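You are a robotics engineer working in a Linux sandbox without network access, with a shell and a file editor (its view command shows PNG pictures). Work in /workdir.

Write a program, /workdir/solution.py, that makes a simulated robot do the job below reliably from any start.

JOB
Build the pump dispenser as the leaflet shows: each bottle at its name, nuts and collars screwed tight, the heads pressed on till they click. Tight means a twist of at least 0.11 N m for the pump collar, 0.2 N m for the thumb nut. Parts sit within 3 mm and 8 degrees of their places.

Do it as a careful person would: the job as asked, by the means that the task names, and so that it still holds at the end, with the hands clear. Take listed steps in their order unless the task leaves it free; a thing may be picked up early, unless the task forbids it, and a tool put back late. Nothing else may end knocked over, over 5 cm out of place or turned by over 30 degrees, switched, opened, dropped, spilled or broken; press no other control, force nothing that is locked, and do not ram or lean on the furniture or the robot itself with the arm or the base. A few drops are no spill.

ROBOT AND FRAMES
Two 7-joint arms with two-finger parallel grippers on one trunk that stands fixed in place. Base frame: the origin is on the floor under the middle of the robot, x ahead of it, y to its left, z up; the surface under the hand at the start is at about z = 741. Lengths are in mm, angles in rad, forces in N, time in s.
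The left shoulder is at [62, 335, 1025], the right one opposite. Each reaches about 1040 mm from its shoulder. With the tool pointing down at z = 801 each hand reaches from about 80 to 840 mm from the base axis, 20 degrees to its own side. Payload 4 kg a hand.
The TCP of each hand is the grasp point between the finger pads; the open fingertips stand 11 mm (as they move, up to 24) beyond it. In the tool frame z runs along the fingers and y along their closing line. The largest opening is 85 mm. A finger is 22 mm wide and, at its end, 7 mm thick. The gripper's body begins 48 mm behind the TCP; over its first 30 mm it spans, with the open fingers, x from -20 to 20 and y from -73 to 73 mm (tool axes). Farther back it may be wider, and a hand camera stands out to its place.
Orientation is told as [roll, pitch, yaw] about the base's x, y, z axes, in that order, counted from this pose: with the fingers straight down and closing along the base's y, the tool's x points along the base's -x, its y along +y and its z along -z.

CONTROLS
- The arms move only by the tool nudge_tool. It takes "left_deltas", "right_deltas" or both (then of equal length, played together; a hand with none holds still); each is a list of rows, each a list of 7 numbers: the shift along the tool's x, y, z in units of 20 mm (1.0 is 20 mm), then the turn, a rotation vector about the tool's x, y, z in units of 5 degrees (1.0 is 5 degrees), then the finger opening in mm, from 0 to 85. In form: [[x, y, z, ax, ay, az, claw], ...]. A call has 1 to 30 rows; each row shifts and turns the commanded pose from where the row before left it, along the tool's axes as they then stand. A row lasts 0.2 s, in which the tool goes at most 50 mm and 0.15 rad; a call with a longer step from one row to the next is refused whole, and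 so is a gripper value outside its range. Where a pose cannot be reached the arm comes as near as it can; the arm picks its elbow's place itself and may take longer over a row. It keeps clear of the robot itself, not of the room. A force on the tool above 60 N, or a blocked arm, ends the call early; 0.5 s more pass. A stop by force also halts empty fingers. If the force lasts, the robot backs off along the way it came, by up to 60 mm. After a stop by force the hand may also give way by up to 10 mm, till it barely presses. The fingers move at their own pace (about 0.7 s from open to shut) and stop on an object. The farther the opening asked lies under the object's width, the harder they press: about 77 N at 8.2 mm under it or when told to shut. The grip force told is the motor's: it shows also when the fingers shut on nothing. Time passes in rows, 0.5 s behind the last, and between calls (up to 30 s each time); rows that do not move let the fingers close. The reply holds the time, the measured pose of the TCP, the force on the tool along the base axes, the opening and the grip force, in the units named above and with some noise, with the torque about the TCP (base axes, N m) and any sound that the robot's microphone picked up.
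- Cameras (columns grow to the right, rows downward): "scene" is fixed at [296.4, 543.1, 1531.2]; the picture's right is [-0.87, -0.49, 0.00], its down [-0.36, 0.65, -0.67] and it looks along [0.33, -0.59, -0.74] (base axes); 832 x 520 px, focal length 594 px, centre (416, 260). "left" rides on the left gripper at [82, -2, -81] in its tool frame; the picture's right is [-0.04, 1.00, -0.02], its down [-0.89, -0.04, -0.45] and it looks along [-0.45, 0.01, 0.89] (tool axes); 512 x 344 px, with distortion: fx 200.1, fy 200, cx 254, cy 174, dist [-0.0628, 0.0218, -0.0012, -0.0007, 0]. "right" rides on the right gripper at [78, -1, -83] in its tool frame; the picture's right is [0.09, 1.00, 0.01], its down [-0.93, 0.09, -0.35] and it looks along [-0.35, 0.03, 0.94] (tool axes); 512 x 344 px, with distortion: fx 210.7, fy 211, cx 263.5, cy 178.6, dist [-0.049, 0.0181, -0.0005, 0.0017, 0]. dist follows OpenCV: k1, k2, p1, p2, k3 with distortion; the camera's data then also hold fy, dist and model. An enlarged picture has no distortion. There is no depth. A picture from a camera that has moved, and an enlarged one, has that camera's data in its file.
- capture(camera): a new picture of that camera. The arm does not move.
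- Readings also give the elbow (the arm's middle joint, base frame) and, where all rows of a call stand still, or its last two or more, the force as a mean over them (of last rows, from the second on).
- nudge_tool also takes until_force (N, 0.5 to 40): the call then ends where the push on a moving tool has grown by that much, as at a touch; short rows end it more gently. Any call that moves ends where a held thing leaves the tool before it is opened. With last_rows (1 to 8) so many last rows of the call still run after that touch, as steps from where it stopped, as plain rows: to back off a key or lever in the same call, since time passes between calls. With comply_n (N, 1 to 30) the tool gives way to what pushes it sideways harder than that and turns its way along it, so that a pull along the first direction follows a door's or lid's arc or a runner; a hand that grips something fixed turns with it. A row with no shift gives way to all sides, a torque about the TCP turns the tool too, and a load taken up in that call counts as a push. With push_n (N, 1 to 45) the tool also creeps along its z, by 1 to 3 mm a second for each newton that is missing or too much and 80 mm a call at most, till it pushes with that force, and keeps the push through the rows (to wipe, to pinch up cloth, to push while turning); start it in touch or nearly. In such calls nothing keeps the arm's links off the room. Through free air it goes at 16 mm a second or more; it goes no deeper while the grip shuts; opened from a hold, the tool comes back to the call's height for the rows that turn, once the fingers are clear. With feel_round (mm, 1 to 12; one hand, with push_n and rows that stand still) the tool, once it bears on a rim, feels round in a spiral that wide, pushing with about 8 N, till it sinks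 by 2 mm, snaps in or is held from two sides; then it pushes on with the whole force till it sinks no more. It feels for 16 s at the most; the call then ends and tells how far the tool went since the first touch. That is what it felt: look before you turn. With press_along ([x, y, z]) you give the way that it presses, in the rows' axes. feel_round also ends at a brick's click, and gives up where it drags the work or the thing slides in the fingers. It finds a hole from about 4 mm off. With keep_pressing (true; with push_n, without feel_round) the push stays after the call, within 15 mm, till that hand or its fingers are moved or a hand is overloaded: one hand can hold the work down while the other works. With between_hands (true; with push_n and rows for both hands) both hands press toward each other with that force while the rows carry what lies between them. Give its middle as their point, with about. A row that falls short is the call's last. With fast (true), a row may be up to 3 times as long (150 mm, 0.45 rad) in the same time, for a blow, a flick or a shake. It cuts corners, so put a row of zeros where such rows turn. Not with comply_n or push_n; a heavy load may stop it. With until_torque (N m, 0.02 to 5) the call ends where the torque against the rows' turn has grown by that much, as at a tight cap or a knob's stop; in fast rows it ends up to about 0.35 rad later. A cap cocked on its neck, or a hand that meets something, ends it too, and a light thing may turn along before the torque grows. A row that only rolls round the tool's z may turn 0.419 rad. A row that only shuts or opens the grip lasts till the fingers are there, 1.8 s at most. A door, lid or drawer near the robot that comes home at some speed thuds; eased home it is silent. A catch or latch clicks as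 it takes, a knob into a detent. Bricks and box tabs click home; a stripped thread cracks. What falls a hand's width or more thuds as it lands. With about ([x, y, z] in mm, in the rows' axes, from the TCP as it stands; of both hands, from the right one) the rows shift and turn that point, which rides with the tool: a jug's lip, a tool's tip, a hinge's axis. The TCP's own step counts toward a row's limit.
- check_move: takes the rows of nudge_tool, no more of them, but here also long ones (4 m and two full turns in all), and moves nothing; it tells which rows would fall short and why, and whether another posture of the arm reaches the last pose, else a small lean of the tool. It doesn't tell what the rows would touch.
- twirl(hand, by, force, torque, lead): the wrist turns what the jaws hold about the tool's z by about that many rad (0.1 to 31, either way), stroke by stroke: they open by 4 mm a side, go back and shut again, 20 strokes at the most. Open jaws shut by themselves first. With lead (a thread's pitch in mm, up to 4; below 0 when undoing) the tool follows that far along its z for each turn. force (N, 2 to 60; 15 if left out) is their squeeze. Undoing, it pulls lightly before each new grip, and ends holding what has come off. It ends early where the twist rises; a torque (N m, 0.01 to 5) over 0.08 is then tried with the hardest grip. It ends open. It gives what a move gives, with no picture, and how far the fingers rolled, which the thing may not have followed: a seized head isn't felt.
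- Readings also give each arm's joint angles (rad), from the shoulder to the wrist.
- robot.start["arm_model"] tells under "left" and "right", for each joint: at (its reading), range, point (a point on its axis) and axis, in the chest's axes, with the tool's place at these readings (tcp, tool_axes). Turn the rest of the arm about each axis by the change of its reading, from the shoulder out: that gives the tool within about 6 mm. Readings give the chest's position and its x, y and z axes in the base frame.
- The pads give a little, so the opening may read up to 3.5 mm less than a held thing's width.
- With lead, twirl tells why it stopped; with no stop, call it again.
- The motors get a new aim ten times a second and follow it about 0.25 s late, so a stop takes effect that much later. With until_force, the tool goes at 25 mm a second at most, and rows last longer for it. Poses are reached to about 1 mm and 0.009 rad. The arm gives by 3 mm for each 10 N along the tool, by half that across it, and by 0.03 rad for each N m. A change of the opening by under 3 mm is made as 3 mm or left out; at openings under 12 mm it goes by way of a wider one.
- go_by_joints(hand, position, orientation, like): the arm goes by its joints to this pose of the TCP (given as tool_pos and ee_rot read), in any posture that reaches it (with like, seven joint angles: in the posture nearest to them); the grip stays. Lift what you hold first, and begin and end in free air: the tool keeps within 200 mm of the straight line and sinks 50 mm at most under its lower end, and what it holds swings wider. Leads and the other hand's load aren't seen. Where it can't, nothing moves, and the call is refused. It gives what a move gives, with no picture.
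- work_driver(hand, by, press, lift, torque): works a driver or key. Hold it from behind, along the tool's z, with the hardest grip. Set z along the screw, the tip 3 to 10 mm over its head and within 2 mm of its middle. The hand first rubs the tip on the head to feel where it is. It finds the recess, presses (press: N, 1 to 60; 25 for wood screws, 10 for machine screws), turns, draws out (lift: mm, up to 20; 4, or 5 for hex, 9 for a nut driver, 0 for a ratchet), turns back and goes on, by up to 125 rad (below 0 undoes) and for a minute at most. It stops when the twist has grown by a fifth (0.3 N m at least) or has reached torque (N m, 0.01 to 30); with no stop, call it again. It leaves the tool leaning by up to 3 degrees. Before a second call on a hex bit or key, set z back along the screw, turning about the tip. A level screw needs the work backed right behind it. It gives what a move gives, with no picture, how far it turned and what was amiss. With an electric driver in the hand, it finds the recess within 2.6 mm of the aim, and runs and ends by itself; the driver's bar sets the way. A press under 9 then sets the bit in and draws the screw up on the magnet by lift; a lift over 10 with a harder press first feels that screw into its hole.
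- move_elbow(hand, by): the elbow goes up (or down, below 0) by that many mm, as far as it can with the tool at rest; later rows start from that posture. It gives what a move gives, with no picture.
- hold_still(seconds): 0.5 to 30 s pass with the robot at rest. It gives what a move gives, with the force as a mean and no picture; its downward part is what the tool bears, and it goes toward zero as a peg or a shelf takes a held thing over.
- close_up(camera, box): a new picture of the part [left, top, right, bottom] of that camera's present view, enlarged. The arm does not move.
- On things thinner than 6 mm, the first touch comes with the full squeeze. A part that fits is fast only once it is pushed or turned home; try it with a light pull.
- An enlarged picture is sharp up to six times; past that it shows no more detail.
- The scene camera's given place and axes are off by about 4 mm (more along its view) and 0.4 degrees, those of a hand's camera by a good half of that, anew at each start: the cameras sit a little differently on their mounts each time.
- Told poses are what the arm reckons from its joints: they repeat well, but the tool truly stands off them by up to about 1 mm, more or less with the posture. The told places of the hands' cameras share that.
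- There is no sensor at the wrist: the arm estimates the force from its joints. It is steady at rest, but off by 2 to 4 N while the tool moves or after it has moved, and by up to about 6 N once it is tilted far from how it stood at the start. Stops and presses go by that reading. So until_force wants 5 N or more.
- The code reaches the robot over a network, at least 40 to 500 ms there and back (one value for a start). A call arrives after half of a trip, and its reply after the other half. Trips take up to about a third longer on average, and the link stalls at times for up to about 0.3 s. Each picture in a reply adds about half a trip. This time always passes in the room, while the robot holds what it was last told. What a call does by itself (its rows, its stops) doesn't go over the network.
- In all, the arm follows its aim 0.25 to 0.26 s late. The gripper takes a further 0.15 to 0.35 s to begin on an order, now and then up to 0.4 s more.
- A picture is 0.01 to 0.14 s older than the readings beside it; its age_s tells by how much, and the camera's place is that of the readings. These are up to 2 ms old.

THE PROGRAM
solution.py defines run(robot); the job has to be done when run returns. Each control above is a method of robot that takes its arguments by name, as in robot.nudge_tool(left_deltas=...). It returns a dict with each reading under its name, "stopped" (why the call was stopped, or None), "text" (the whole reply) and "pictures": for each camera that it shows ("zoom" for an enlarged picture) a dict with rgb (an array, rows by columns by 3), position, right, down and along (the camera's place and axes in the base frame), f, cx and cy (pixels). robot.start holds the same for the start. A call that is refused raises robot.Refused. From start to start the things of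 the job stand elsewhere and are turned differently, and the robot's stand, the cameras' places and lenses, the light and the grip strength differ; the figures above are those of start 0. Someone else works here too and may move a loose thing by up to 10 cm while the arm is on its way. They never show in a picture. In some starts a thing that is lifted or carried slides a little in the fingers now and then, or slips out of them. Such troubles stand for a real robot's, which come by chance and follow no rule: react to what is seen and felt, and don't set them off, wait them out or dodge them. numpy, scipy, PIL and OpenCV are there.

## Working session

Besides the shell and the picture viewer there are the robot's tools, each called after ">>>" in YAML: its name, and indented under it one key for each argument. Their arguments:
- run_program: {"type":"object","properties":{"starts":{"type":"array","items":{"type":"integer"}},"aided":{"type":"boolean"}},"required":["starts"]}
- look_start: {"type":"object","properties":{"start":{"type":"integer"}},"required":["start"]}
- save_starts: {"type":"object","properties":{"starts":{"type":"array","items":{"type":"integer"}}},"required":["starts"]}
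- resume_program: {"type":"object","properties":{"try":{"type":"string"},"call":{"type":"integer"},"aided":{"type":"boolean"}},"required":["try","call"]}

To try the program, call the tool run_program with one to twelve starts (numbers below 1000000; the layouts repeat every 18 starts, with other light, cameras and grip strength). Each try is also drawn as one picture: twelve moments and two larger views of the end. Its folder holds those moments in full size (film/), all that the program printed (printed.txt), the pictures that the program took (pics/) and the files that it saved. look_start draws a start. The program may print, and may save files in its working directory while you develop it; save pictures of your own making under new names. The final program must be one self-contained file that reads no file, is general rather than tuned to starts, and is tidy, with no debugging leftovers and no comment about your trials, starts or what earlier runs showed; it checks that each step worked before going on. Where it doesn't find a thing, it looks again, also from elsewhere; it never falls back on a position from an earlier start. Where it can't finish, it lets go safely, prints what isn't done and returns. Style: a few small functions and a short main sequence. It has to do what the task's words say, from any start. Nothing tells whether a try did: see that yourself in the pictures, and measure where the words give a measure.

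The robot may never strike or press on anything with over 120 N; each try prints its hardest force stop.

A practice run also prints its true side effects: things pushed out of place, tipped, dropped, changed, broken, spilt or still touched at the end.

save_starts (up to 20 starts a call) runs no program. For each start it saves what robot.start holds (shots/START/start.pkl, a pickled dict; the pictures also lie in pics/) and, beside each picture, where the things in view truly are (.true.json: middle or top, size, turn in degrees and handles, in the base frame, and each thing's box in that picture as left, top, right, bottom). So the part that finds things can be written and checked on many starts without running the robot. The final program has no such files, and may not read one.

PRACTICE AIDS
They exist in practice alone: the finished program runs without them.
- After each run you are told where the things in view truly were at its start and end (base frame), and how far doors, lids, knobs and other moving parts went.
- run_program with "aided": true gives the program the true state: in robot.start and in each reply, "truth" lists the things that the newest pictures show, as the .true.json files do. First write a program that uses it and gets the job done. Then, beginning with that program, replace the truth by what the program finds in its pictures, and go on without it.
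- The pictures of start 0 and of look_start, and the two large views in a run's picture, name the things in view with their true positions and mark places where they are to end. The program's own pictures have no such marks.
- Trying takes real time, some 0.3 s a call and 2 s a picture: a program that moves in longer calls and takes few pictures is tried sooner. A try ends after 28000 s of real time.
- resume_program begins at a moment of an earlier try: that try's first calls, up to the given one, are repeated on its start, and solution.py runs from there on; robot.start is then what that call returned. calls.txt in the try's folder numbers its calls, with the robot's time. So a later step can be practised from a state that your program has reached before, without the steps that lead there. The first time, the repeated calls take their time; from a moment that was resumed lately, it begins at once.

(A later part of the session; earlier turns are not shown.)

```bash
cd /workdir; grep -E "DROP|TRUTH|DONE|GAVE|Trouble|RAKE|END" runs/052_start1001/log.txt | cut -c1-220; wc -l src/*.py
```

```text
  66  166.7 DROP 6/19 bottle@[700.4 235.6 897.7] y100.1 l0.3
  69  170.7 Trouble dropped on purpose
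  73  179.2 TRUTH shampoo refill bottle [788.0, 158.0, 756.0] yaw 15.0 tilt 90
 156  404.6 DONE bottle 1
 167  423.8 DROP 10/15 bottle@[646.   49.5 785.6] y-99.9 l0.2
 170  427.7 Trouble dropped on purpose
 174  435.2 TRUTH conditioner refill bottle [588.0, 152.0, 760.0] yaw -89.0 tilt 90
 256  656.2 DONE bottle 2
 267  676.9 DROP 13/23 bottle@[595.9  49.1 802.3] y-95.7 l0.5
 270  680.8 Trouble dropped on purpose
 274  688.4 TRUTH body wash refill bottle [573.0, 24.0, 760.0] yaw 67.0 tilt 90
 355  914.3 DONE bottle 3
 364  930.2 DROP 0/6 bar@[542.  100.4 849.2] y88.2 l0.2
 367  934.0 Trouble dropped on purpose
 371  940.3 TRUTH locking bar [537.0, 101.0, 740.0] yaw -80.0 tilt 0
 437 1134.5 DONE bar 1
 448 1157.1 DROP 3/7 nut@[665.9 176.6 882.5] y-10.0 l0.2
 451 1160.8 Trouble dropped on purpose
 455 1169.1 TRUTH thumb nut [669.0, 254.0, 743.0] yaw 50.0 tilt 180
 574 1453.1 DONE nut 1
 585 1477.2 DROP 5/9 nut@[623.5 -83.4 883.3] y4.5 l0.3
 588 1481.1 Trouble dropped on purpose
 593 1493.4 TRUTH pump head [555.0, -207.0, 744.0] yaw -110.0 tilt 0
 593 1493.4 TRUTH thumb nut [670.0, -187.0, 743.0] yaw 109.0 tilt 180
 734 1910.6 DONE nut 2
 745 1931.2 DROP 13/15 pump@[658.3  93.1 888.2] y155.0 l0.2
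 748 1934.9 Trouble dropped on purpose
 753 1947.8 TRUTH dip tube pump [479.0, 142.0, 744.0] yaw 116.0 tilt 85
 816 2132.1 DONE pump 1
 826 2154.5 DROP 2/15 pump@[ 747.8 -182.9  913.5] y-141.2 l0.3
 829 2158.1 Trouble dropped on purpose
 894 2335.9 DONE pump 2
 905 2356.2 DROP 6/15 pump@[ 684.5 -118.4  912.9] y113.5 l0.5
 908 2360.1 Trouble dropped on purpose
 913 2372.2 TRUTH dip tube pump [665.0, -113.0, 753.0] yaw 64.0 tilt 77
 954 2483.4 RAKE_OUT pump 3
 954 2483.4 Trouble there is no clear way for the hand
 955 2514.7 RAKE_OUT pump 3
 955 2514.7 Trouble there is no clear way for the hand
 956 2525.2 RAKE_OUT pump 3
 956 2525.2 Trouble there is no clear way for the hand
 957 2535.6 RAKE_OUT pump 3
 957 2535.6 Trouble there is no clear way for the hand
 958 2545.9 RAKE_OUT pump 3
 958 2545.9 Trouble there is no clear way for the hand
 958 2545.9 GAVE UP pump 3
 971 2585.4 DROP 25/45 collar@[701.6  16.7 955.4] y-132.9 l49.8
 974 2589.3 Trouble dropped on purpose
 979 2602.4 TRUTH pump collar [851.0, -127.0, 753.0] yaw 77.0 tilt 90
1020 2713.7 RAKE_OUT collar 1
1020 2713.7 Trouble no hand can get at the collar 1
1020 2713.7 RAKE_OUT collar 1
1020 2713.7 Trouble no hand can get at the collar 1
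1020 2713.7 RAKE_OUT collar 1
1020 2713.7 Trouble no hand can get at the collar 1
1020 2713.7 RAKE_OUT collar 1
1020 2713.7 Trouble no hand can get at the collar 1
1020 2713.7 RAKE_OUT collar 1
1020 2713.7 Trouble no hand can get at the collar 1
1020 2713.7 GAVE UP collar 1
1031 2750.9 DROP 8/16 collar@[659.5 -30.9 917.7] y14.7 l0.6
1034 2754.8 Trouble dropped on purpose
1039 2767.4 TRUTH pump collar [808.0, -107.0, 747.0] yaw 73.0 tilt 180
1158 3061.7 DONE collar 2
1169 3080.1 DROP 1/17 head@[ 507.2 -131.9  885.5] y-45.4 l0.1
1172 3083.9 Trouble dropped on purpose
1176 3092.8 TRUTH pump head [574.0, -73.0, 744.0] yaw 66.0 tilt 86
1264 3343.0 TRUTH pump head [665.0, 50.0, 906.0] yaw -106.0 tilt 2
1275 3359.0 DONE head 2
1277 3364.7 END real 3121
   75 src/a_geometry.py
  268 src/b_shapes.py
  118 src/c_views.py
   80 src/d_fit.py
  222 src/e_find.py
  185 src/f_arm.py
  275 src/g_plan.py
  232 src/h_look.py
  328 src/i_steps.py
 1783 total
```

```bash
cd /workdir; cat src/a_geometry.py src/b_shapes.py
```

```text
"""Builds the pump dispenser: bottles, locking bar, thumb nuts, pumps, collars and heads.

The hand cameras find the parts by fitting their shapes to edges. Each part is then picked up, looked at in the
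fingers, lowered into its place by feel, and looked at again. One hand steadies the stand while the other turns a
thread. A step that does not work out raises Trouble and is begun anew, with a fresh look. `run` is at the end.

Poses are 4 x 4 matrices in the base frame, lengths are in mm and angles in rad.
"""
import copy
import itertools
from collections import namedtuple
from functools import lru_cache

import cv2
import numpy as np
from scipy.optimize import least_squares
from scipy.spatial.transform import Rotation


class Trouble(Exception):
    """A step did not work out; it may be tried again."""


# ---------------------------------------------------------------- poses

def frame(at=(0, 0, 0), turn=(0, 0, 0)):
    pose = np.eye(4)
    pose[:3, :3], pose[:3, 3] = Rotation.from_rotvec(turn).as_matrix(), at
    return pose


def upright(at, yaw=0.0):
    return frame(at, (0, 0, yaw))


def hand_pose(at, yaw, tilt=0.0):
    """Fingers down, the camera on the side `yaw`, the fingertips swung that way by `tilt`."""
    return upright(at, yaw) @ frame(turn=(0, -tilt, 0)) @ frame(turn=(np.pi, 0, 0))


def shifted(pose, by):
    return frame(by) @ pose


def raised(pose, by):
    return shifted(pose, (0, 0, by))


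def apply(pose, points):
    return np.asarray(points, float) @ pose[:3, :3].T + pose[:3, 3]


def turn_of(pose):
    return Rotation.from_matrix(pose[:3, :3]).as_rotvec()


def heading(vector):
    return np.arctan2(vector[1], vector[0])


def wrapped(angle):
    return (angle + np.pi) % (2 * np.pi) - np.pi


def length(vectors):
    return np.linalg.norm(vectors, axis=-1)


def unit(vectors):
    return vectors / (length(vectors)[..., None] + 1e-12)


inverse = np.linalg.inv


# ---------------------------------------------------------------- shapes

Prism = namedtuple("Prism", "x y half_x half_y corner low high")
# solids take up room; rims are level outlines, the plainest first; rods show contours
Shape = namedtuple("Shape", "solids rims rods")
Rod = namedtuple("Rod", "radius start end")


def disc(radius, low, high=None, x=0):
    return Prism(x, 0, radius, radius, radius, low, low if high is None else high)


def block(half_x, half_y, low, high=None, x=0, y=0, corner=0):
    return Prism(x, y, half_x, half_y, corner, low, low if high is None else high)


def post(radius, low, high, x=0, y=0):
    return Rod(radius, (x, y, low), (x, y, high))


POCKETS, POSTS = (-60, 0, 60), (-116, 116)
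TAGS = [block(18.1, 5, 14, x=x, y=-34.2) for x in POCKETS]
COLUMNS = [(*piece, x) for x in POSTS for piece in ((6.5, 14, 108.5), (3, 108.5, 128.3))]
CRADLE = [block(5.5, 28.4, 0, 13, x=x) for x in (-88.7, 88.7)] + [block(83, 8.4, 0, 4.2)]
SHAPES = {
    "stand": Shape([block(135, 42.5, 0, 13), block(88.6, 24.6, 13, 28)] + [disc(*column) for column in COLUMNS],
                   TAGS + [block(135, 42.5, 13, corner=1)]
                   + [block(*size, x=x) for x in POCKETS for size in ((28.6, 24.6, 30), (23.6, 19.6, 28))]
                   + [disc(radius, z, x=x) for x in POSTS for radius, z in ((6.5, 108.5), (2, 129.3))],
                   [post(*column) for column in COLUMNS]),
    "bottle": Shape([block(23, 19, 0, 93, corner=2.5), disc(11.7, 93, 119.2)],
                    [disc(8.7, 119.2), disc(11.7, 119.5)] + [block(22.7, 18.7, z, corner=2.5) for z in (93, 1)],
                    [post(2.5, 2, 91, x, y) for x in (-20.5, 20.5) for y in (-16.5, 16.5)] + [post(11.8, 95, 119)]),
    "bar": Shape([block(132, 19, 0, 8)],
                 [block(132, 19, z) for z in (8, 0)] + [disc(13, 8, x=x) for x in POCKETS]
                 + [disc(3.7, 8, x=x) for x in POSTS], []),
    "nut": Shape([disc(13.5, 4, 13.7), disc(7.8, 0, 4)],
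                 [disc(13.1, 14), disc(3.75, 14), disc(13.4, 4), disc(7.8, 0), disc(4.2, 0)],
                 [post(13.5, 4, 13.5), post(7.8, 0, 4)]),
    "pump": Shape([disc(2.3, 0, 69), disc(8, 69, 96), disc(11.5, 96, 98.4), disc(6, 98, 118), disc(3.5, 118, 124.2)],
                  [disc(11.5, 98.4), disc(6, 118), disc(3.3, 124.4), disc(2.3, 0)],
                  [post(6, 99, 117.5), post(3.5, 118.5, 124), post(8, 69, 96), post(2.3, 0, 63)]),
    "collar": Shape([disc(16.5, 0, 20.6)], [disc(16.45, 20.6), disc(7.25, 21), disc(16.5, 0), disc(13, 0)],
                    [post(16.5, 0, 20)]),
    "head": Shape([disc(11.4, 0, 14), disc(9.5, 14, 16), block(0.2, 12.5, 6, 13, y=-23), block(2.6, 9, 14, y=-20)],
                  [disc(9.5, 16), disc(11.4, 14), disc(11.4, 8.7), disc(11.4, 0), disc(5.4, 0)],
                  [Rod(2.4, (0, -11.5, 11.5), (0, -30, 11.5)), Rod(2.4, (0, -30, 11.5), (0, -34.5, 7.5)),
                   post(11.4, 0, 14)]),
    "cradle": Shape([piece._replace(half_x=piece.half_x + 3, half_y=piece.half_y + 2) for piece in CRADLE],
                    [piece._replace(low=piece.high) for piece in CRADLE], []),
    "rack": Shape([block(80, 19.5, 100, 109), block(80, 32, 0, 6)] + [block(5, 19.5, 6, 100, x=x) for x in (-75, 75)],
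                  [], []),
    "leaflet": Shape([block(200, 150, -200, 0, y=150)], [], []),
    "twirl": Shape([disc(35, 0, 45), disc(76, 45, 100), disc(112, 95, 500)], [], []),
}
SHAPES["pump top"] = SHAPES["pump"]._replace(rims=SHAPES["pump"].rims[:3], rods=SHAPES["pump"].rods[:2])
SHAPES["head top"] = SHAPES["head"]._replace(rims=SHAPES["head"].rims[:2], rods=SHAPES["head"].rods[:2])
SHAPES["nozzle"] = SHAPES["head top"]._replace(rims=[])


@lru_cache(maxsize=None)
def outline(prism, spacing):
    """Points along a prism's lower outline, and the outward normals there."""
    points, normals = [], []
    core = np.array([prism.half_x, prism.half_y, 0]) - [prism.corner, prism.corner, 0]
    for quarter in range(4):
        out, along = np.round(upright((0, 0, 0), quarter * np.pi / 2)[:3, :2].T)
        count = int(np.ceil(abs(core @ along) / spacing))
        for t in (np.arange(count) * 2 + 1) / max(count, 1) - 1:
            points.append(core * (out + t * along))
            normals.append(out)
        count = int(np.ceil(np.sqrt(prism.corner) * 5 / spacing))
        for angle in (np.arange(count) + 0.5) / max(count, 1) * np.pi / 2:
            points.append(core * (out + along))
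            normals.append(out * np.cos(angle) + along * np.sin(angle))
    normals = np.array(normals)
    return points + normals * prism.corner + [prism.x, prism.y, prism.low], normals


def contour(rod, eye, side):
    """Points along one side of a rod as it is seen from `eye`, and the rod's direction at each."""
    axis, sight = np.subtract(rod.end, rod.start), eye - rod.start
    count, way = int(length(axis) / 2.5) + 1, unit(axis)
    across = np.cross(way, sight)
    near = min(rod.radius / (length(across) + 1e-9), 1)
    offset = rod.radius * (near * np.cross(unit(across), way) + side * np.sqrt(1 - near ** 2) * unit(across))
    count *= near < 1
    return rod.start + offset + np.outer((np.arange(count) + 0.5) / count, axis), np.tile(way, (count, 1))


@lru_cache(maxsize=None)
def skin(kind):
    """Points all round a shape."""
    return np.vstack([outline(solid, 3.0)[0] + (0, 0, z) for solid in SHAPES[kind].solids
                      for z in np.linspace(0, solid.high - solid.low, int(solid.high - solid.low) // 12 + 2)])


def distance_to(prisms, points):
    """Signed distance from points to the nearest of some prisms."""
    nearest = np.full(points.shape[:-1], np.inf)
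    for p in prisms:
        x = abs(points[..., 0] - p.x) - p.half_x + p.corner
        y = abs(points[..., 1] - p.y) - p.half_y + p.corner
        z = abs(points[..., 2] - (p.low + p.high) / 2) - (p.high - p.low) / 2
        across = np.where((x > 0) & (y > 0), np.hypot(x, y), np.maximum(x, y)) - p.corner
        nearest = np.minimum(nearest, np.where((across > 0) & (z > 0), np.hypot(across, z), np.maximum(across, z)))
    return nearest


class Thing(namedtuple("Thing", "kind pose scale")):
    """A shape at a pose. All parts of one kit share their scale."""

    @property
    def at(self):
        return self.pose[:3, 3]

    @property
    def yaw(self):
        return heading(self.pose[:, 0])

    @property
    def middle(self):
        return self.point((0, 0, skin(self.kind)[:, 2].max() / 2))

    @property
    def face(self):
        return self.point((0, 0, SHAPES[self.kind].rims[0].low)) if self.stands else self.middle

    @property
    def surface(self):
        return self.point(skin(self.kind))

    @property
    def bottom(self):
        return self.surface[:, 2].min()

    @property
    def span(self):
        return np.ptp(self.surface[:, :2], axis=0).max()

    @property
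    def lean(self):
        return np.arccos(np.clip(self.pose[2, 2], -1, 1))

    @property
    def stands(self):
        return self.lean < 0.5

    def posed(self, pose):
        return self._replace(pose=pose)

    def turned(self, yaw):
        return self.posed(upright(self.middle, yaw) @ shifted(self.pose, -self.middle))

    def point(self, local):
        return apply(self.pose, np.multiply(local, self.scale))

    def distance(self, points):
        local = (points - self.at) @ self.pose[:3, :3] / self.scale
        return distance_to(SHAPES[self.kind].solids, local) * self.scale

    def gap(self, points, limit=30.0):
        """For each row of points the distance of the nearest, or `limit` if that is less."""
        local = (points - self.at) @ self.pose[:3, :3] / self.scale
        near = ((local > skin(self.kind).min(0) - limit) & (local < skin(self.kind).max(0) + limit)).all(-1)
        gaps = np.full(near.shape, float(limit))
        gaps[near] = distance_to(SHAPES[self.kind].solids, local[near]) * self.scale
        return gaps.min(-1, initial=limit)

    def edges(self, eye, others=()):
        """Points on the edges that can be seen from `eye` and the edges' directions, in the shape's frame."""
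        shape, eye_here = SHAPES[self.kind], apply(inverse(self.pose), eye) / self.scale
        lines = [(points, np.cross((0, 0, 1), normals)) for rim in shape.rims for points, normals in [outline(rim, 2.0)]]
        lines += [contour(rod, eye_here, side) for rod in shape.rods for side in (1, -1)]
        points, ways = map(np.vstack, zip(*lines))
        spots = self.point(points)
        sight = spots[:, None] + unit(eye - spots)[:, None] * (np.arange(1, 24)[:, None] ** 1.6 * 0.8)
        seen = self.distance(sight).min(1) > -0.3
        for other in others:
            seen &= other.gap(sight[:, 1:], 1) > 0.5
        return points[seen], ways[seen]


def fingertip(opening):
    """How far the fingertips stand beyond the TCP."""
    return np.sqrt(57.15 ** 2 - (opening / 2 - 6) ** 2) - 33


def hand_boxes(opening):
    """The hand as boxes in the tool frame, by two opposite corners. Its camera sees the first five."""
    tip, gap = fingertip(opening), opening / 2
    finger = [((-11, gap, tip - 42), (11, gap + 8, tip)), ((-15, gap - 2, tip - 72), (15, gap + 30, tip - 40))]
    body = [((-20, -73, -100), (20, 73, -48)), ((-42, -44, -340), (42, 44, -92)), ((-58, -21, -120), (-30, 21, -78)),
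            ((64, -24, -118), (108, 24, -74)), ((40, -46, -170), (76, 46, -135))]
    return np.array(finger + [np.multiply(box, (1, -1, 1)) for box in finger] + body)


SHAPES["hand"] = Shape([block(*abs(b - a)[:2] / 2, a[2], b[2], *(a + b)[:2] / 2) for a, b in hand_boxes(0)], [], [])


@lru_cache(maxsize=None)
def hand_points(opening):
    """Points all round the hand in the tool frame, with a margin that grows away from the fingertips."""
    points = []
    for box in hand_boxes(opening):
        spacing, margin = (np.interp(box[1, 2], (-90, -20, 0), values) for values in ((18, 11, 5), (6, 1, 0)))
        low, high = box.min(0) - margin, box.max(0) + margin
        grid = np.array(list(itertools.product(*(np.linspace(a, b, int((b - a) / spacing) + 2)
                                                 for a, b in zip(low, high)))))
        points.append(grid[((grid == low) | (grid == high)).any(1)])
    return np.vstack(points)


# ---------------------------------------------------------------- the kit

# places, seat: where the part ends on the stand; stroke: how far above that it rests before it is screwed or
# pressed; entry: how far above that it is free; width: where the fingers hold it; floor, ceiling: how far they may
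# reach from its top and from its bottom; turns: the yaws, in degrees, that it may end with; base: the part that it
# goes onto; rests: lean and spin, in degrees, of the ways in which it can lie on the table
Part = namedtuple("Part", "places seat stroke entry width floor ceiling turns base rests")
ANY = tuple(range(0, 360, 15))
PARTS = {
    "bottle": Part(POCKETS, 14, 0, 16, 23.6, 98, 132, (0, 180), None, ((0, 0), (90, 0), (90, 90))),
    "bar": Part((0,), 108.5, 0, 25.5, 38, 0.5, 7.5, (0, 180), None, ((0, 0),)),
    "nut": Part(POSTS, 116.5, 6.3, 6.5, 27, 2, 12.5, ANY, None, ((0, 0), (90, 0), (180, 0))),
    "pump": Part(POCKETS, 37, 0, 97, 12, 101.5, 132, ANY, "bottle", ((84.7, 0),)),
    "collar": Part(POCKETS, 117.5, 10.2, 34.3, 33, 6, 18, ANY, "pump", ((0, 0), (90, 0), (180, 0))),
    "head": Part(POCKETS, 152.6, 6.6, 3, 22.8, 2, 14.5, (0,), "collar", ((0, 0), (85, 15), (85, 165), (180, 0))),
}
STEPS = [(f"{kind} {number}", kind, place) for kind, part in PARTS.items() for number, place in enumerate(part.places, 1)]
# the nozzle of a lying head bars the grips that would stand it up fully; from these rests it tips the rest of the way
NEARLY_UPRIGHT = {"head": ((20, 30), (20, 150))}
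PITCHES = {"nut": 1.0, "collar": 3.0}
# N m, for each grip on a thread: always more than it needs, with a margin that shrinks in case the pads slip
TWISTS = (0.35, 0.35, 0.3, 0.3, 0.27, 0.25)


def width_of(thing):
    return round(PARTS[thing.kind].width * thing.scale)


def grip_on(thing, side, tilt, shallow=0.0):
    """The tool's pose in the frame of a part that it holds."""
    part, corner = PARTS[thing.kind], 11 * abs(np.sin(tilt))
    height = part.floor * thing.scale + corner if np.cos(tilt) > -0.1 else part.ceiling * thing.scale - corner
    tip = apply(upright((0, 0, 0), side), (6 * np.sin(tilt), 0, height))
    return hand_pose(tip, side, tilt) @ frame((0, 0, -fingertip(width_of(thing)) - shallow))


@lru_cache(maxsize=None)
def all_grips(kind, scale):
    """The grips on a part in which nothing else of it is in the fingers' way, and how shallow they are."""
    thing = Thing(kind, np.eye(4), scale)
    ways = np.array(list(itertools.product(np.radians(ANY), np.radians(np.arange(-180, 180, 7.5)), (0, 2, 4))))
    ways = ways[(ways[:, 2] < 4) | (abs(np.cos(ways[:, 1])) > 0.75)]
    grips = np.array([grip_on(thing, *way) for way in ways])
    x, y, z = ((thing.surface - grips[:, None, :3, 3]) @ grips[:, :3, :3]).T
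    free = ~((abs(x) < 12.5) & (abs(y) > width_of(thing) / 2 + 0.5) & (z < fingertip(width_of(thing)))).any(0)
    return grips[free], ways[free, 2]


def at_rest(thing, rest, spot, yaw=0.0):
    """The thing as it lies with a lean and a spin, its middle over a spot and its top towards `yaw`."""
    lean, spin = np.radians(rest)
    thing = thing.posed(upright((0, 0, 0), yaw) @ frame(turn=(0, lean, 0)) @ upright((0, 0, 0), spin))
    return thing.posed(shifted(thing.pose, spot - np.r_[thing.middle[:2], thing.bottom]))
```

```bash
cd /workdir; cat src/f_arm.py src/g_plan.py
```

```text
# ---------------------------------------------------------------- the arms

UPPER_ARM, FOREARM, WRIST, REACH = 420.8, 314.3, 309.5, 729


def glide(start, goal, step, winding=0):
    """The poses, one for each row, on the straight way to a goal, with `winding` more turns about the tool's z."""
    change = inverse(start) @ goal
    swing = np.cross((0, 0, 1), change[:3, 2])
    swing = unit(swing) * np.arctan2(length(swing), change[2, 2])
    twist = turn_of(frame(turn=-swing) @ change)[2] + 2 * np.pi * winding
    rows = int(np.ceil(max(1, length(change[:3, 3]) / step, np.hypot(length(swing), twist) / 0.14)))
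    return [start @ frame(change[:3, 3] * t, swing * t) @ frame(turn=(0, 0, twist * t))
            for t in np.arange(1, rows + 1) / rows]


class Arm:
    """One arm with its gripper and camera. `load` is the thing that it holds, posed in the tool frame."""

    def __init__(self, robot, side):
        self.robot, self.side, self.sign = robot, side, 1 if side == "left" else -1
        self.shoulder = np.array([60, 330 * self.sign, 1025])
        self.home = hand_pose((400, 480 * self.sign, 1030), 0)
        self.claw, self.load, self.clicked, self.mount_error, self.surveys = 85, None, False, np.eye(4), 0
        self.read(robot.start)
        self.lens = robot.start["pictures"][side]
        self.mount = inverse(self.pose) @ View(self.lens, self).told

    def read(self, reply):
        self.pose = frame(reply[self.side + "_tool_pos"],
                          Rotation.from_euler("xyz", reply[self.side + "_ee_rot"]).as_rotvec()) @ np.diag([-1, 1, -1, 1])
        self.width, self.push = reply[self.side + "_gripper_width"], reply[self.side + "_force"][2]
        self.clicked = "snap" in reply["text"] or self.clicked
        self.twist, self.joints = reply[self.side + "_moment"][2], reply[self.side + "_joint angles"]
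        return reply

    @property
    def held(self):
        return self.load.posed(self.pose @ self.load.pose)

    @property
    def grips(self):
        return self.load is not None and -4.5 < self.width - width_of(self.load) < 3

    @property
    def contorted(self):
        """Whether the elbow has swung aside or the wrist has bent over, unlike what `posture` reckons with."""
        return abs(self.joints[2]) > 0.9 or abs(self.joints[4]) > 2.1 or self.joints[5] < 0.2

    def above(self, pose):
        return self.pose[2, 3] - pose[2, 3]

    def posture(self, poses):
        """For tool poses, with the elbow up: the wrist's distance from the shoulder, its bend, inward bend and roll."""
        wrist = poses[..., :3, 3] - WRIST * poses[..., :3, 2] - self.shoulder
        reach, way = length(wrist), unit(wrist)
        up = unit((0, 0, 1) - way * way[..., 2:])
        angle = np.arccos(np.clip((FOREARM ** 2 + reach ** 2 - UPPER_ARM ** 2) / (2 * FOREARM * reach), -1, 1))[..., None]
        forearm, inward = way * np.cos(angle) - up * np.sin(angle), -way * np.sin(angle) - up * np.cos(angle)
        x, y, z = np.einsum("...i,...ij->j...", forearm, poses[..., :3, :3])
        return reach, np.arccos(np.clip(z, -1, 1)), (inward * poses[..., :3, 2]).sum(-1), -np.arctan2(y, x)

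    def strain(self, poses):
        """How awkward tool poses are: 0 if easy, infinite if out of reach."""
        reach, bend, inward, roll = self.posture(poses)
        excesses = ((reach - 690) / 40, (0.6 - bend) / 0.3, (0.2 - inward) / 0.25, abs(roll) / 2.5)
        return np.where((reach > REACH) | (reach < 280) | (bend > 1.97), np.inf, (np.maximum(excesses, 0) ** 2).sum(0))

    def within_reach(self, pose):
        """The pose, drawn in on its level as far as is needed to reach it."""
        inward = unit((self.shoulder - pose[:3, 3]) * (1, 1, 0))
        tries = np.repeat([pose], 50, 0)
        tries[:, :3, 3] += np.outer(np.arange(50) * 5, inward)
        return tries[np.isfinite(self.strain(tries)).argmax()]

    def winding(self, goal):
        """The whole turns to add on the way to a goal so that the wrist keeps off its stops."""
        poses = np.array([self.pose] + glide(self.pose, goal, 40))
        rolls = np.unwrap([self.sign * self.joints[6], *self.posture(poses)[3]])
        return -int(np.sign(rolls[-1])) if abs(rolls[-1]) > max(np.pi, abs(rolls[1]) + 0.2) else 0

    def play(self, poses, wait=0, **stops):
        """Goes through the poses and rests for `wait` rows. Gives the last reply."""
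        steps = [inverse(a) @ b for a, b in zip([self.pose] + poses, poses)] + [np.eye(4)] * wait
        rows = [np.r_[step[:3, 3] / 20, np.degrees(turn_of(step)) / 5, self.claw].tolist() for step in steps]
        for first in range(0, len(rows), 30):
            reply = self.read(self.robot.nudge_tool(**{self.side + "_deltas": rows[first:first + 30]}, **stops))
            if self.load and not self.grips:
                raise Trouble(f"the {self.load.kind} is no longer held")
            if reply["stopped"]:
                if not stops:
                    raise Trouble(reply["stopped"])
                break
        return reply

    def move(self, goal, step=20, wait=0, **stops):
        return self.play(glide(self.pose, goal, step, self.winding(goal)), wait, **stops)

    def nudge(self, down=0.0, turn=0.0):
        """Shifts and turns the arm's aim, also where the tool cannot follow."""
        return self.move(raised(self.pose, -down) @ frame(turn=(0, 0, turn)), 4, wait=1)

    def settle(self, goal):
        """Takes up what the joints' friction has left of the way to a goal."""
        for _ in range(2):
            if length(goal[:3, 3] - self.pose[:3, 3]) > 0.5 or length(turn_of(inverse(goal) @ self.pose)) > 0.006:
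                self.move(goal, 10, wait=2)
        self.check_at(goal, 4)

    def check_at(self, goal, within):
        if length(goal[:3, 3] - self.pose[:3, 3]) > within:
            raise Trouble(f"the {self.side} hand does not get to where it should")

    def unfold(self):
        """Takes the hand home and brings the arm into the posture that `posture` reckons with."""
        self.move(self.home, 35)
        self.read(self.robot.go_by_joints(hand=self.side, position=self.home[:3, 3].tolist(),
                                          orientation=[0, 0, np.pi], like=[0, 0.3, 0, 1.7, 0, 1.25, 0]))

    def feel_to(self, goal, force=6):
        """Goes gently towards a goal. Tells whether it touched something."""
        self.clicked = False
        return bool(self.move(goal, 4, until_force=force)["stopped"])

    def feel_round(self):
        """Feels round on a rim for the hole, and goes down into it."""
        self.play([], wait=2, push_n=10, feel_round=5, press_along=(-self.pose[2, :3]).tolist())

    def bear_down(self, force):
        """Presses harder step by step, up to a force or a click."""
        for _ in range(10):
            if self.push < force and not self.clicked:
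                self.nudge(down=4)

    def press_home(self):
        """Presses the load down ever harder, turning it to and fro so that it does not jam. Tells whether it clicked."""
        for force in (14, 22, 30, 38):
            self.bear_down(force)
            if not self.clicked:
                at, turns = self.held.at, (0.05, 0.05, 0, -0.05, -0.05, 0) * 3
                self.play([upright(at, turn) @ shifted(self.pose, -at) for turn in turns], wait=1)
        self.ease_off()
        return self.clicked

    def ease_off(self):
        for _ in range(15):
            if self.push > 8:
                self.nudge(down=-max(self.push / 4, 3))

    def open(self, opening):
        self.claw, self.load = opening, None
        self.play([], wait=1)

    def shut(self):
        self.claw = 0
        self.play([], wait=1)

    def twirl(self, **how):
        reply = self.read(self.robot.twirl(hand=self.side, **how))
        self.claw = min(self.width, 85)
        return reply

    def look(self, spot=None, field=None, at_load=False):
        """The whole view of the camera, or an enlarged one that is `field` mm high round a spot."""
        if spot is None:
            picture = self.robot.capture(camera=self.side)["pictures"][self.side]
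        else:
            picture = self.robot.close_up(camera=self.side, box=self.box_round(spot, field))["pictures"]["zoom"]
        view = View(picture, self)
        for low, high in hand_boxes(min(self.width, 85))[:5]:
            margin = np.sign(high - low) * 2.5
            view.hide(apply(self.pose, list(itertools.product(*zip(low - margin * (1, 0.4, 1), high + margin)))))
        if self.load and not at_load:
            view.hide_thing(self.held)
        return view

    def box_round(self, spot, field):
        local = apply(inverse(self.pose @ self.mount), spot)
        flat, size = local[:2] / local[2], np.array(np.shape(self.lens["rgb"])[1::-1])
        flat *= 1 + self.lens["dist"][0] * (flat @ flat) + self.lens["dist"][1] * (flat @ flat) ** 2
        half = size / 2 * np.clip(field * self.lens["f"] / local[2] / size[1], 1 / 6, 0.8)
        middle = np.clip(flat * self.lens["f"] + (self.lens["cx"], self.lens["cy"]), half, size - half)
        return [int(value) for value in np.r_[middle - half, middle + half]]


# ---------------------------------------------------------------- planning

SPARE = 16  # how much wider than a part the fingers open
Plan = namedtuple("Plan", "arm grip goal")


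class Bench:
    """What is known of the room: the arms, the table, the things by name, and the seats of the fitted ones."""

    def __init__(self, robot):
        self.robot, self.arms = robot, [Arm(robot, side) for side in ("left", "right")]
        self.things, self.seats, self.missing, self.failed = {}, {}, set(), []
        self.table, self.scale, self.bar_rest, self.clutter, self.in_hand = 760.0, 1.0, None, None, None

    def others(self, *names):
        return [thing for name, thing in self.things.items() if name not in (*names, *self.missing, self.in_hand)]

    @property
    def anchor(self):
        """The name of what shows best where the stand is."""
        return "bar 1" if "bar 1" in self.seats else "stand"

    def seat(self, kind, place, above=0.0):
        return self.things["stand"].pose @ frame(np.multiply((place, 0, PARTS[kind].seat + above), self.scale))

    def goals(self, kind, place):
        return [self.seat(kind, place, PARTS[kind].stroke) @ upright((0, 0, 0), yaw)
                for yaw in np.radians(PARTS[kind].turns)]

    def found(self, name, thing):
        self.things[name] = thing
        self.missing.discard(name)

    def fitted(self, name, thing):
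        self.things[name], self.seats[name] = thing, inverse(self.things["stand"].pose) @ thing.pose

    def move_stand(self, pose):
        pose = upright((*pose[:2, 3], self.table), heading(pose[:, 0]))
        for name, seat in [("stand", np.eye(4)), *self.seats.items()]:
            self.things[name] = self.things[name].posed(pose @ seat)

    def gaps(self, poses, points, others, floor=0.0):
        """For each tool pose, how far the points that ride with the tool keep from the things and the table."""
        points = points @ np.transpose(poses, (0, 2, 1))[:, :3, :3] + np.array(poses)[:, None, :3, 3]
        return np.min([points[..., 2].min(1) - self.table - floor] + [thing.gap(points) for thing in others], 0)


def cheapest(options, costs, extra):
    """The option whose cost and extra cost are least together, or None."""
    best, least = None, np.inf
    for number in np.argsort(costs):
        if costs[number] >= least - 0.2:
            break
        cost = costs[number] + extra(options[number])
        if cost < least:
            best, least = options[number], cost
    return best


def crowding(bench, pose, opening, others):
    """How tight it is for the hand to come down to a pose: 0 with room to spare, infinite if it would touch."""
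    gap = bench.gaps([raised(pose, z) for z in (0, 15, 40)], hand_points(opening), others).min()
    if gap < 0.4 or bench.gaps([raised(pose, z) for z in range(55, 140, 15)], hand_points(opening), others).min() < 4:
        return np.inf
    repeats = sum(length(apply(inverse(pose) @ tried, (40, 0, 0)) - (40, 0, 0)) < 25 for tried in bench.failed)
    return (max(7 - gap, 0) / 4) ** 2 + 1.5 * repeats


def easiest(bench, choices, opening, others):
    """Of some pairs of an arm and a pose, the best to work in."""
    choice = cheapest(choices, [arm.strain(pose) for arm, pose in choices],
                      lambda choice: crowding(bench, choice[1], opening, others))
    if choice is None:
        raise Trouble("no hand can get there")
    return choice


def direct_plan(bench, thing, goals, others):
    """The best arm, grip and goal to take a thing to one of the goals in one go, or None."""
    (grips, shallow), opening = all_grips(thing.kind, thing.scale), width_of(thing) + SPARE
    poses = np.array([thing.pose, *goals])[:, None] @ grips
    tilts = np.arccos(np.clip(-poses[..., 2, 2], -1, 1))
    lowest = np.einsum("...i,bci->...bci", poses[..., 2, :3], hand_boxes(opening)).min(-2).sum(-1).min(-1)
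    awkward = (tilts / 0.6) ** 2 + (np.maximum(tilts - 0.9, 0) / 0.12) ** 2
    awkward[(lowest + poses[..., 2, 3] < bench.table) | (tilts > 1.2) | (abs(poses[..., 2, 1]) > 0.55)] = np.inf
    lifted = raised(poses, PARTS[thing.kind].entry + 15)
    strains = np.array([(arm.strain(poses) + arm.strain(lifted) + awkward) / 2 for arm in bench.arms])
    costs = strains[:, :1] + strains[:, 1:] + shallow / 2
    options = np.argwhere(np.isfinite(costs))
    tight = lru_cache(None)(lambda where, grip: crowding(bench, poses[where, grip], opening, others))

    def extra(option):
        at_start = tight(0, option[2])
        return at_start if np.isinf(at_start) else at_start + tight(option[1] + 1, option[2])

    best = cheapest(options, costs[tuple(options.T)], extra)
    return None if best is None else Plan(bench.arms[best[0]], grips[best[2]], goals[best[1]])


def free_spot(bench, others):
    """A clear spot on the table, within easy reach of both arms."""
    spots = np.mgrid[420:620:10, -260:260:10, 0:1].reshape(3, -1).T + (0, 0, bench.table)
    room = np.min([thing.gap(spots[:, None] + (0, 0, 5), 90) for thing in others], 0)
    room = np.minimum(room, length(spots - bench.bar_rest) - 80)
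    return spots[(room - 0.2 * length(spots[:, :2] - (520, 0))).argmax()]


def plan_for(bench, name, goals):
    """How to take a thing to one of the goals or, if no grip allows that, to a better rest on the table first."""
    thing, others = bench.things[name], bench.others(name)
    plan = (thing.stands or thing.kind == "pump") and direct_plan(bench, thing, goals, others)
    if plan:
        return plan, True
    spot, rests = free_spot(bench, others), sorted(PARTS[thing.kind].rests + NEARLY_UPRIGHT.get(thing.kind, ()))
    for rest, spread in itertools.product(rests, (1, 3)):
        handy = np.pi * (rest[0] > 45) if rest[0] else heading(goals[0][:, 0])
        stops = [at_rest(thing, rest, spot, handy + 0.5 * step).pose for step in range(-spread, spread + 1)]
        plan = direct_plan(bench, thing, stops, others)
        if plan:
            return plan, False
    return None, False


def raking(bench, name):
    """The arm, its pose with shut fingertips on a thing, and the way along which to drag that into the open."""
    thing, others = bench.things[name], bench.others(name)
    pieces = [thing.point([outline(solid, 3.0)[0] + (0, 0, z) for z in (0, solid.high - solid.low)]).reshape(-1, 3)
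              for solid in SHAPES[thing.kind].solids]
    poses = [hand_pose((*piece.mean(0)[:2], piece[:, 2].max()), yaw, tilt) @ frame((9 * np.sign(tilt), 0, -fingertip(0)))
             for piece in pieces for yaw in np.radians(ANY) for tilt in np.arange(-3, 4) * 0.25]
    holds = [(arm, pose, arm.strain(pose) - 3 * -pose[2, 2] + length(pose[:2, 3] - thing.middle[:2]) / 50)
             for arm in bench.arms for pose in poses if np.isfinite(arm.strain(raised(pose, 30)))]
    holds = [(arm, pose, cost + crowding(bench, pose, 0, others)) for arm, pose, cost in holds]
    ways = [apply(upright((0, 0, 0), yaw), (far, 0, 0)) for yaw in np.radians(ANY) for far in (50, 100)]
    gaps = np.array([[min(other.gap(thing.surface + way * t, 50) for other in others) for t in np.linspace(0, 1, 8)]
                     for way in ways])
    tolls = [way[0] / 40 - gap[-1] / 20 + max(min(gap[0], 0) - gap.min(), 0) for way, gap in zip(ways, gaps)]

    def blocked(option):
        arm, pose, way = option
        poses = np.array(glide(pose, shifted(pose, way), 12))
        free = np.isfinite(arm.strain(poses)).all() and bench.gaps(poses, hand_points(0), others).min() > 1
        return 0 if free else np.inf

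    best = cheapest([(arm, pose, way) for arm, pose, _ in holds for way in ways],
                    [cost + toll for _, _, cost in holds for toll in tolls], blocked)
    if best is None:
        raise Trouble(f"no hand can get at the {name}")
    return best


def carried_points(arm):
    points = hand_points(round(min(max(arm.width, arm.claw), 85)))
    return np.vstack([points, arm.load.surface]) if arm.load else points


def route(bench, arm, goal):
    """A short way to the goal on which the hand and its load keep well clear of everything."""
    points, others, winding = carried_points(arm), bench.others(), arm.winding(goal)
    ends = np.array([arm.pose, goal])
    end_gaps = bench.gaps(ends, points, others, 12)

    def corner(pose, rise, back):
        return arm.within_reach(shifted(pose, (-back, 0, ends[:, 2, 3].max() + rise - pose[2, 3])))

    def way(corners, step):
        legs = zip([arm.pose] + corners, corners + [goal], [0, winding, 0] if corners else [winding])
        return [pose for start, end, turns in legs for pose in glide(start, end, step, turns) + [end]]

    def risk(corners):
        poses = np.array(way(corners, 12))
        wanted = np.minimum((end_gaps + 0.15 * length(poses[:, None, :3, 3] - ends[:, :3, 3])).min(1) - 1, 22)
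        gaps = bench.gaps(poses, points, others, 12)
        return (np.maximum(wanted - gaps, 0) ** 2).sum() / 200 if gaps.min() > min(3, end_gaps.min() - 1) else np.inf

    options = [[]] + [[corner(arm.pose, rise, first), corner(goal, rise, second)]
                      for rise in (0, 25, 50, 85, 120, 160, 210) for first in (0, 90) for second in (0, 90)]
    lengths = [length(np.diff([pose[:3, 3] for pose in [arm.pose, *corners, goal]], axis=0)).sum() for corners in options]
    corners = cheapest(options, np.divide(lengths, 300), risk)
    if corners is None:
        raise Trouble("there is no clear way for the hand")
    return way(corners, 35)


def go_home(bench, arm):
    arm.play(route(bench, arm, arm.home))
    if arm.contorted:
        arm.unfold()


def go(bench, arm, goal, wait=0):
    """Takes a hand to a pose. The other one gets out of the way first, unless it steadies the stand."""
    for other in bench.arms:
        if other is not arm and "hand" not in bench.things and length((other.pose - other.home)[:3, 3]) > 20:
            go_home(bench, other)
    if arm.contorted:
        go_home(bench, arm)
    arm.play(route(bench, arm, goal), wait)
    arm.check_at(goal, 15)


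def stepped_back(pose, by=32):
    """The pose, shifted on its level so that the camera sees what was under the fingers."""
    return shifted(pose, -by * unit(pose[:3, 0] * (1, 1, 0)))


def lookout(bench, arm, pose, rise):
    """A clear pose at least `rise` above the given one, from which the camera looks past the fingers at that."""
    poses = [arm.within_reach(stepped_back(raised(pose, rise + more))) for more in range(0, 160, 10)]
    return poses[np.minimum(bench.gaps(poses, carried_points(arm), bench.others()), 10).argmax()]


def turning_poses(thing):
    """The poses of an upright hand that can turn a fitted part."""
    grips, shallow = all_grips(thing.kind, thing.scale)
    return thing.pose @ grips[(shallow == 2) & (grips[:, 2, 2] < -0.999)]


def pressing_pose(bench, name):
    """An arm and its pose with the shut fingertips just over a fitted part, as upright as the reach allows."""
    over = bench.things[name].face + (0, 0, 8)
    for tilt in np.arange(0, 0.3, 0.03):
        poses = [hand_pose(over, yaw, tilt) @ frame((0, 0, -fingertip(0))) for yaw in np.radians(ANY)]
        if any(np.isfinite(arm.strain(np.array(poses))).any() for arm in bench.arms):
            break
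    return easiest(bench, list(itertools.product(bench.arms, poses)), 0, bench.others(name))


def steadying_pose(bench, arm, work):
    """Shut fingertips on the stand's corner on the arm's side, leaning away from a hand that turns above `work`."""
    corner, tip = bench.things["stand"].point((-124 * arm.sign, -27, 14)), fingertip(0)
    poses = [hand_pose(corner, yaw, tilt) @ frame(turn=(0, 0, spin))
             for yaw in np.radians(ANY) for tilt in (0.6, 0.75, 0.9, 1.05) for spin in np.radians(ANY[::2])]
    poses = np.array([shifted(pose, corner - tips[tips[:, 2] < tips[:, 2].min() + 1].mean(0)) for pose in poses
                      for tips in [apply(pose, list(itertools.product((-11, 11), (-7, 7), [tip])))]])
    wrists = arm.sign * (poses[:, 1, 3] - WRIST * poses[:, 1, 2] - work.at[1])
    room = Thing("twirl", upright(work.at), 1.0).gap(np.array([apply(pose, hand_points(0)[::4]) for pose in poses]), 70)

    def tightness(pose):
        gap = bench.gaps([raised(pose, 12) @ frame((0, 0, -back)) for back in (0, 30, 60)], hand_points(0),
                         bench.others(), 14).min()
        gap = min(gap, bench.gaps([pose], hand_points(0), bench.others("stand"))[0])
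        return (max(11 - gap, 0) / 4) ** 2 if gap > 2 else np.inf

    pose = cheapest(poses, arm.strain(poses) + ((70 - room) / 20) ** 2 + np.maximum(250 - wrists, 0) / 80, tightness)
    if pose is None:
        raise Trouble("there is no room to steady the stand")
    return pose


def overreach(bench, poses):
    """For poses of the stand, by how much its threads lie beyond an upright hand's reach. Each arm has its end."""
    wrists = [(x * bench.scale, 0, z * bench.scale + WRIST)
              for places, z in ((POSTS, 175), (POCKETS, 192)) for x in places]
    left, right = (length(np.array([apply(pose, wrists) for pose in poses]) - arm.shoulder) for arm in bench.arms)
    return np.c_[left[:, (0, 2)], right[:, (1, 4)], np.minimum(left, right)].max(1) - REACH


def better_stand_pose(bench):
    """The least move that brings the stand within reach without pushing other things."""
    stand, loose = bench.things["stand"], bench.others("stand", "leaflet", *bench.seats)
    moves = np.array(list(itertools.product(range(-160, 1, 4), range(-48, 49, 8), range(-24, 25, 3))))
    poses = [upright(stand.at + (x, y, 0), stand.yaw + np.radians(yaw)) for x, y, yaw in moves]
    costs = length(moves * (1, 1, 1.5)) / 10 + np.where(overreach(bench, poses) > -10, np.inf, 0)
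    points = np.vstack([thing.surface for thing in loose] + [(0, 0, 0)])

    def pushing(pose):
        return max(12 - min(stand.posed(step).gap(points) for step in glide(stand.pose, pose, 15)), 0) / 3

    pose = cheapest(poses, costs, pushing)
    if pose is None:
        raise Trouble("the stand is too far away")
    return pose
```

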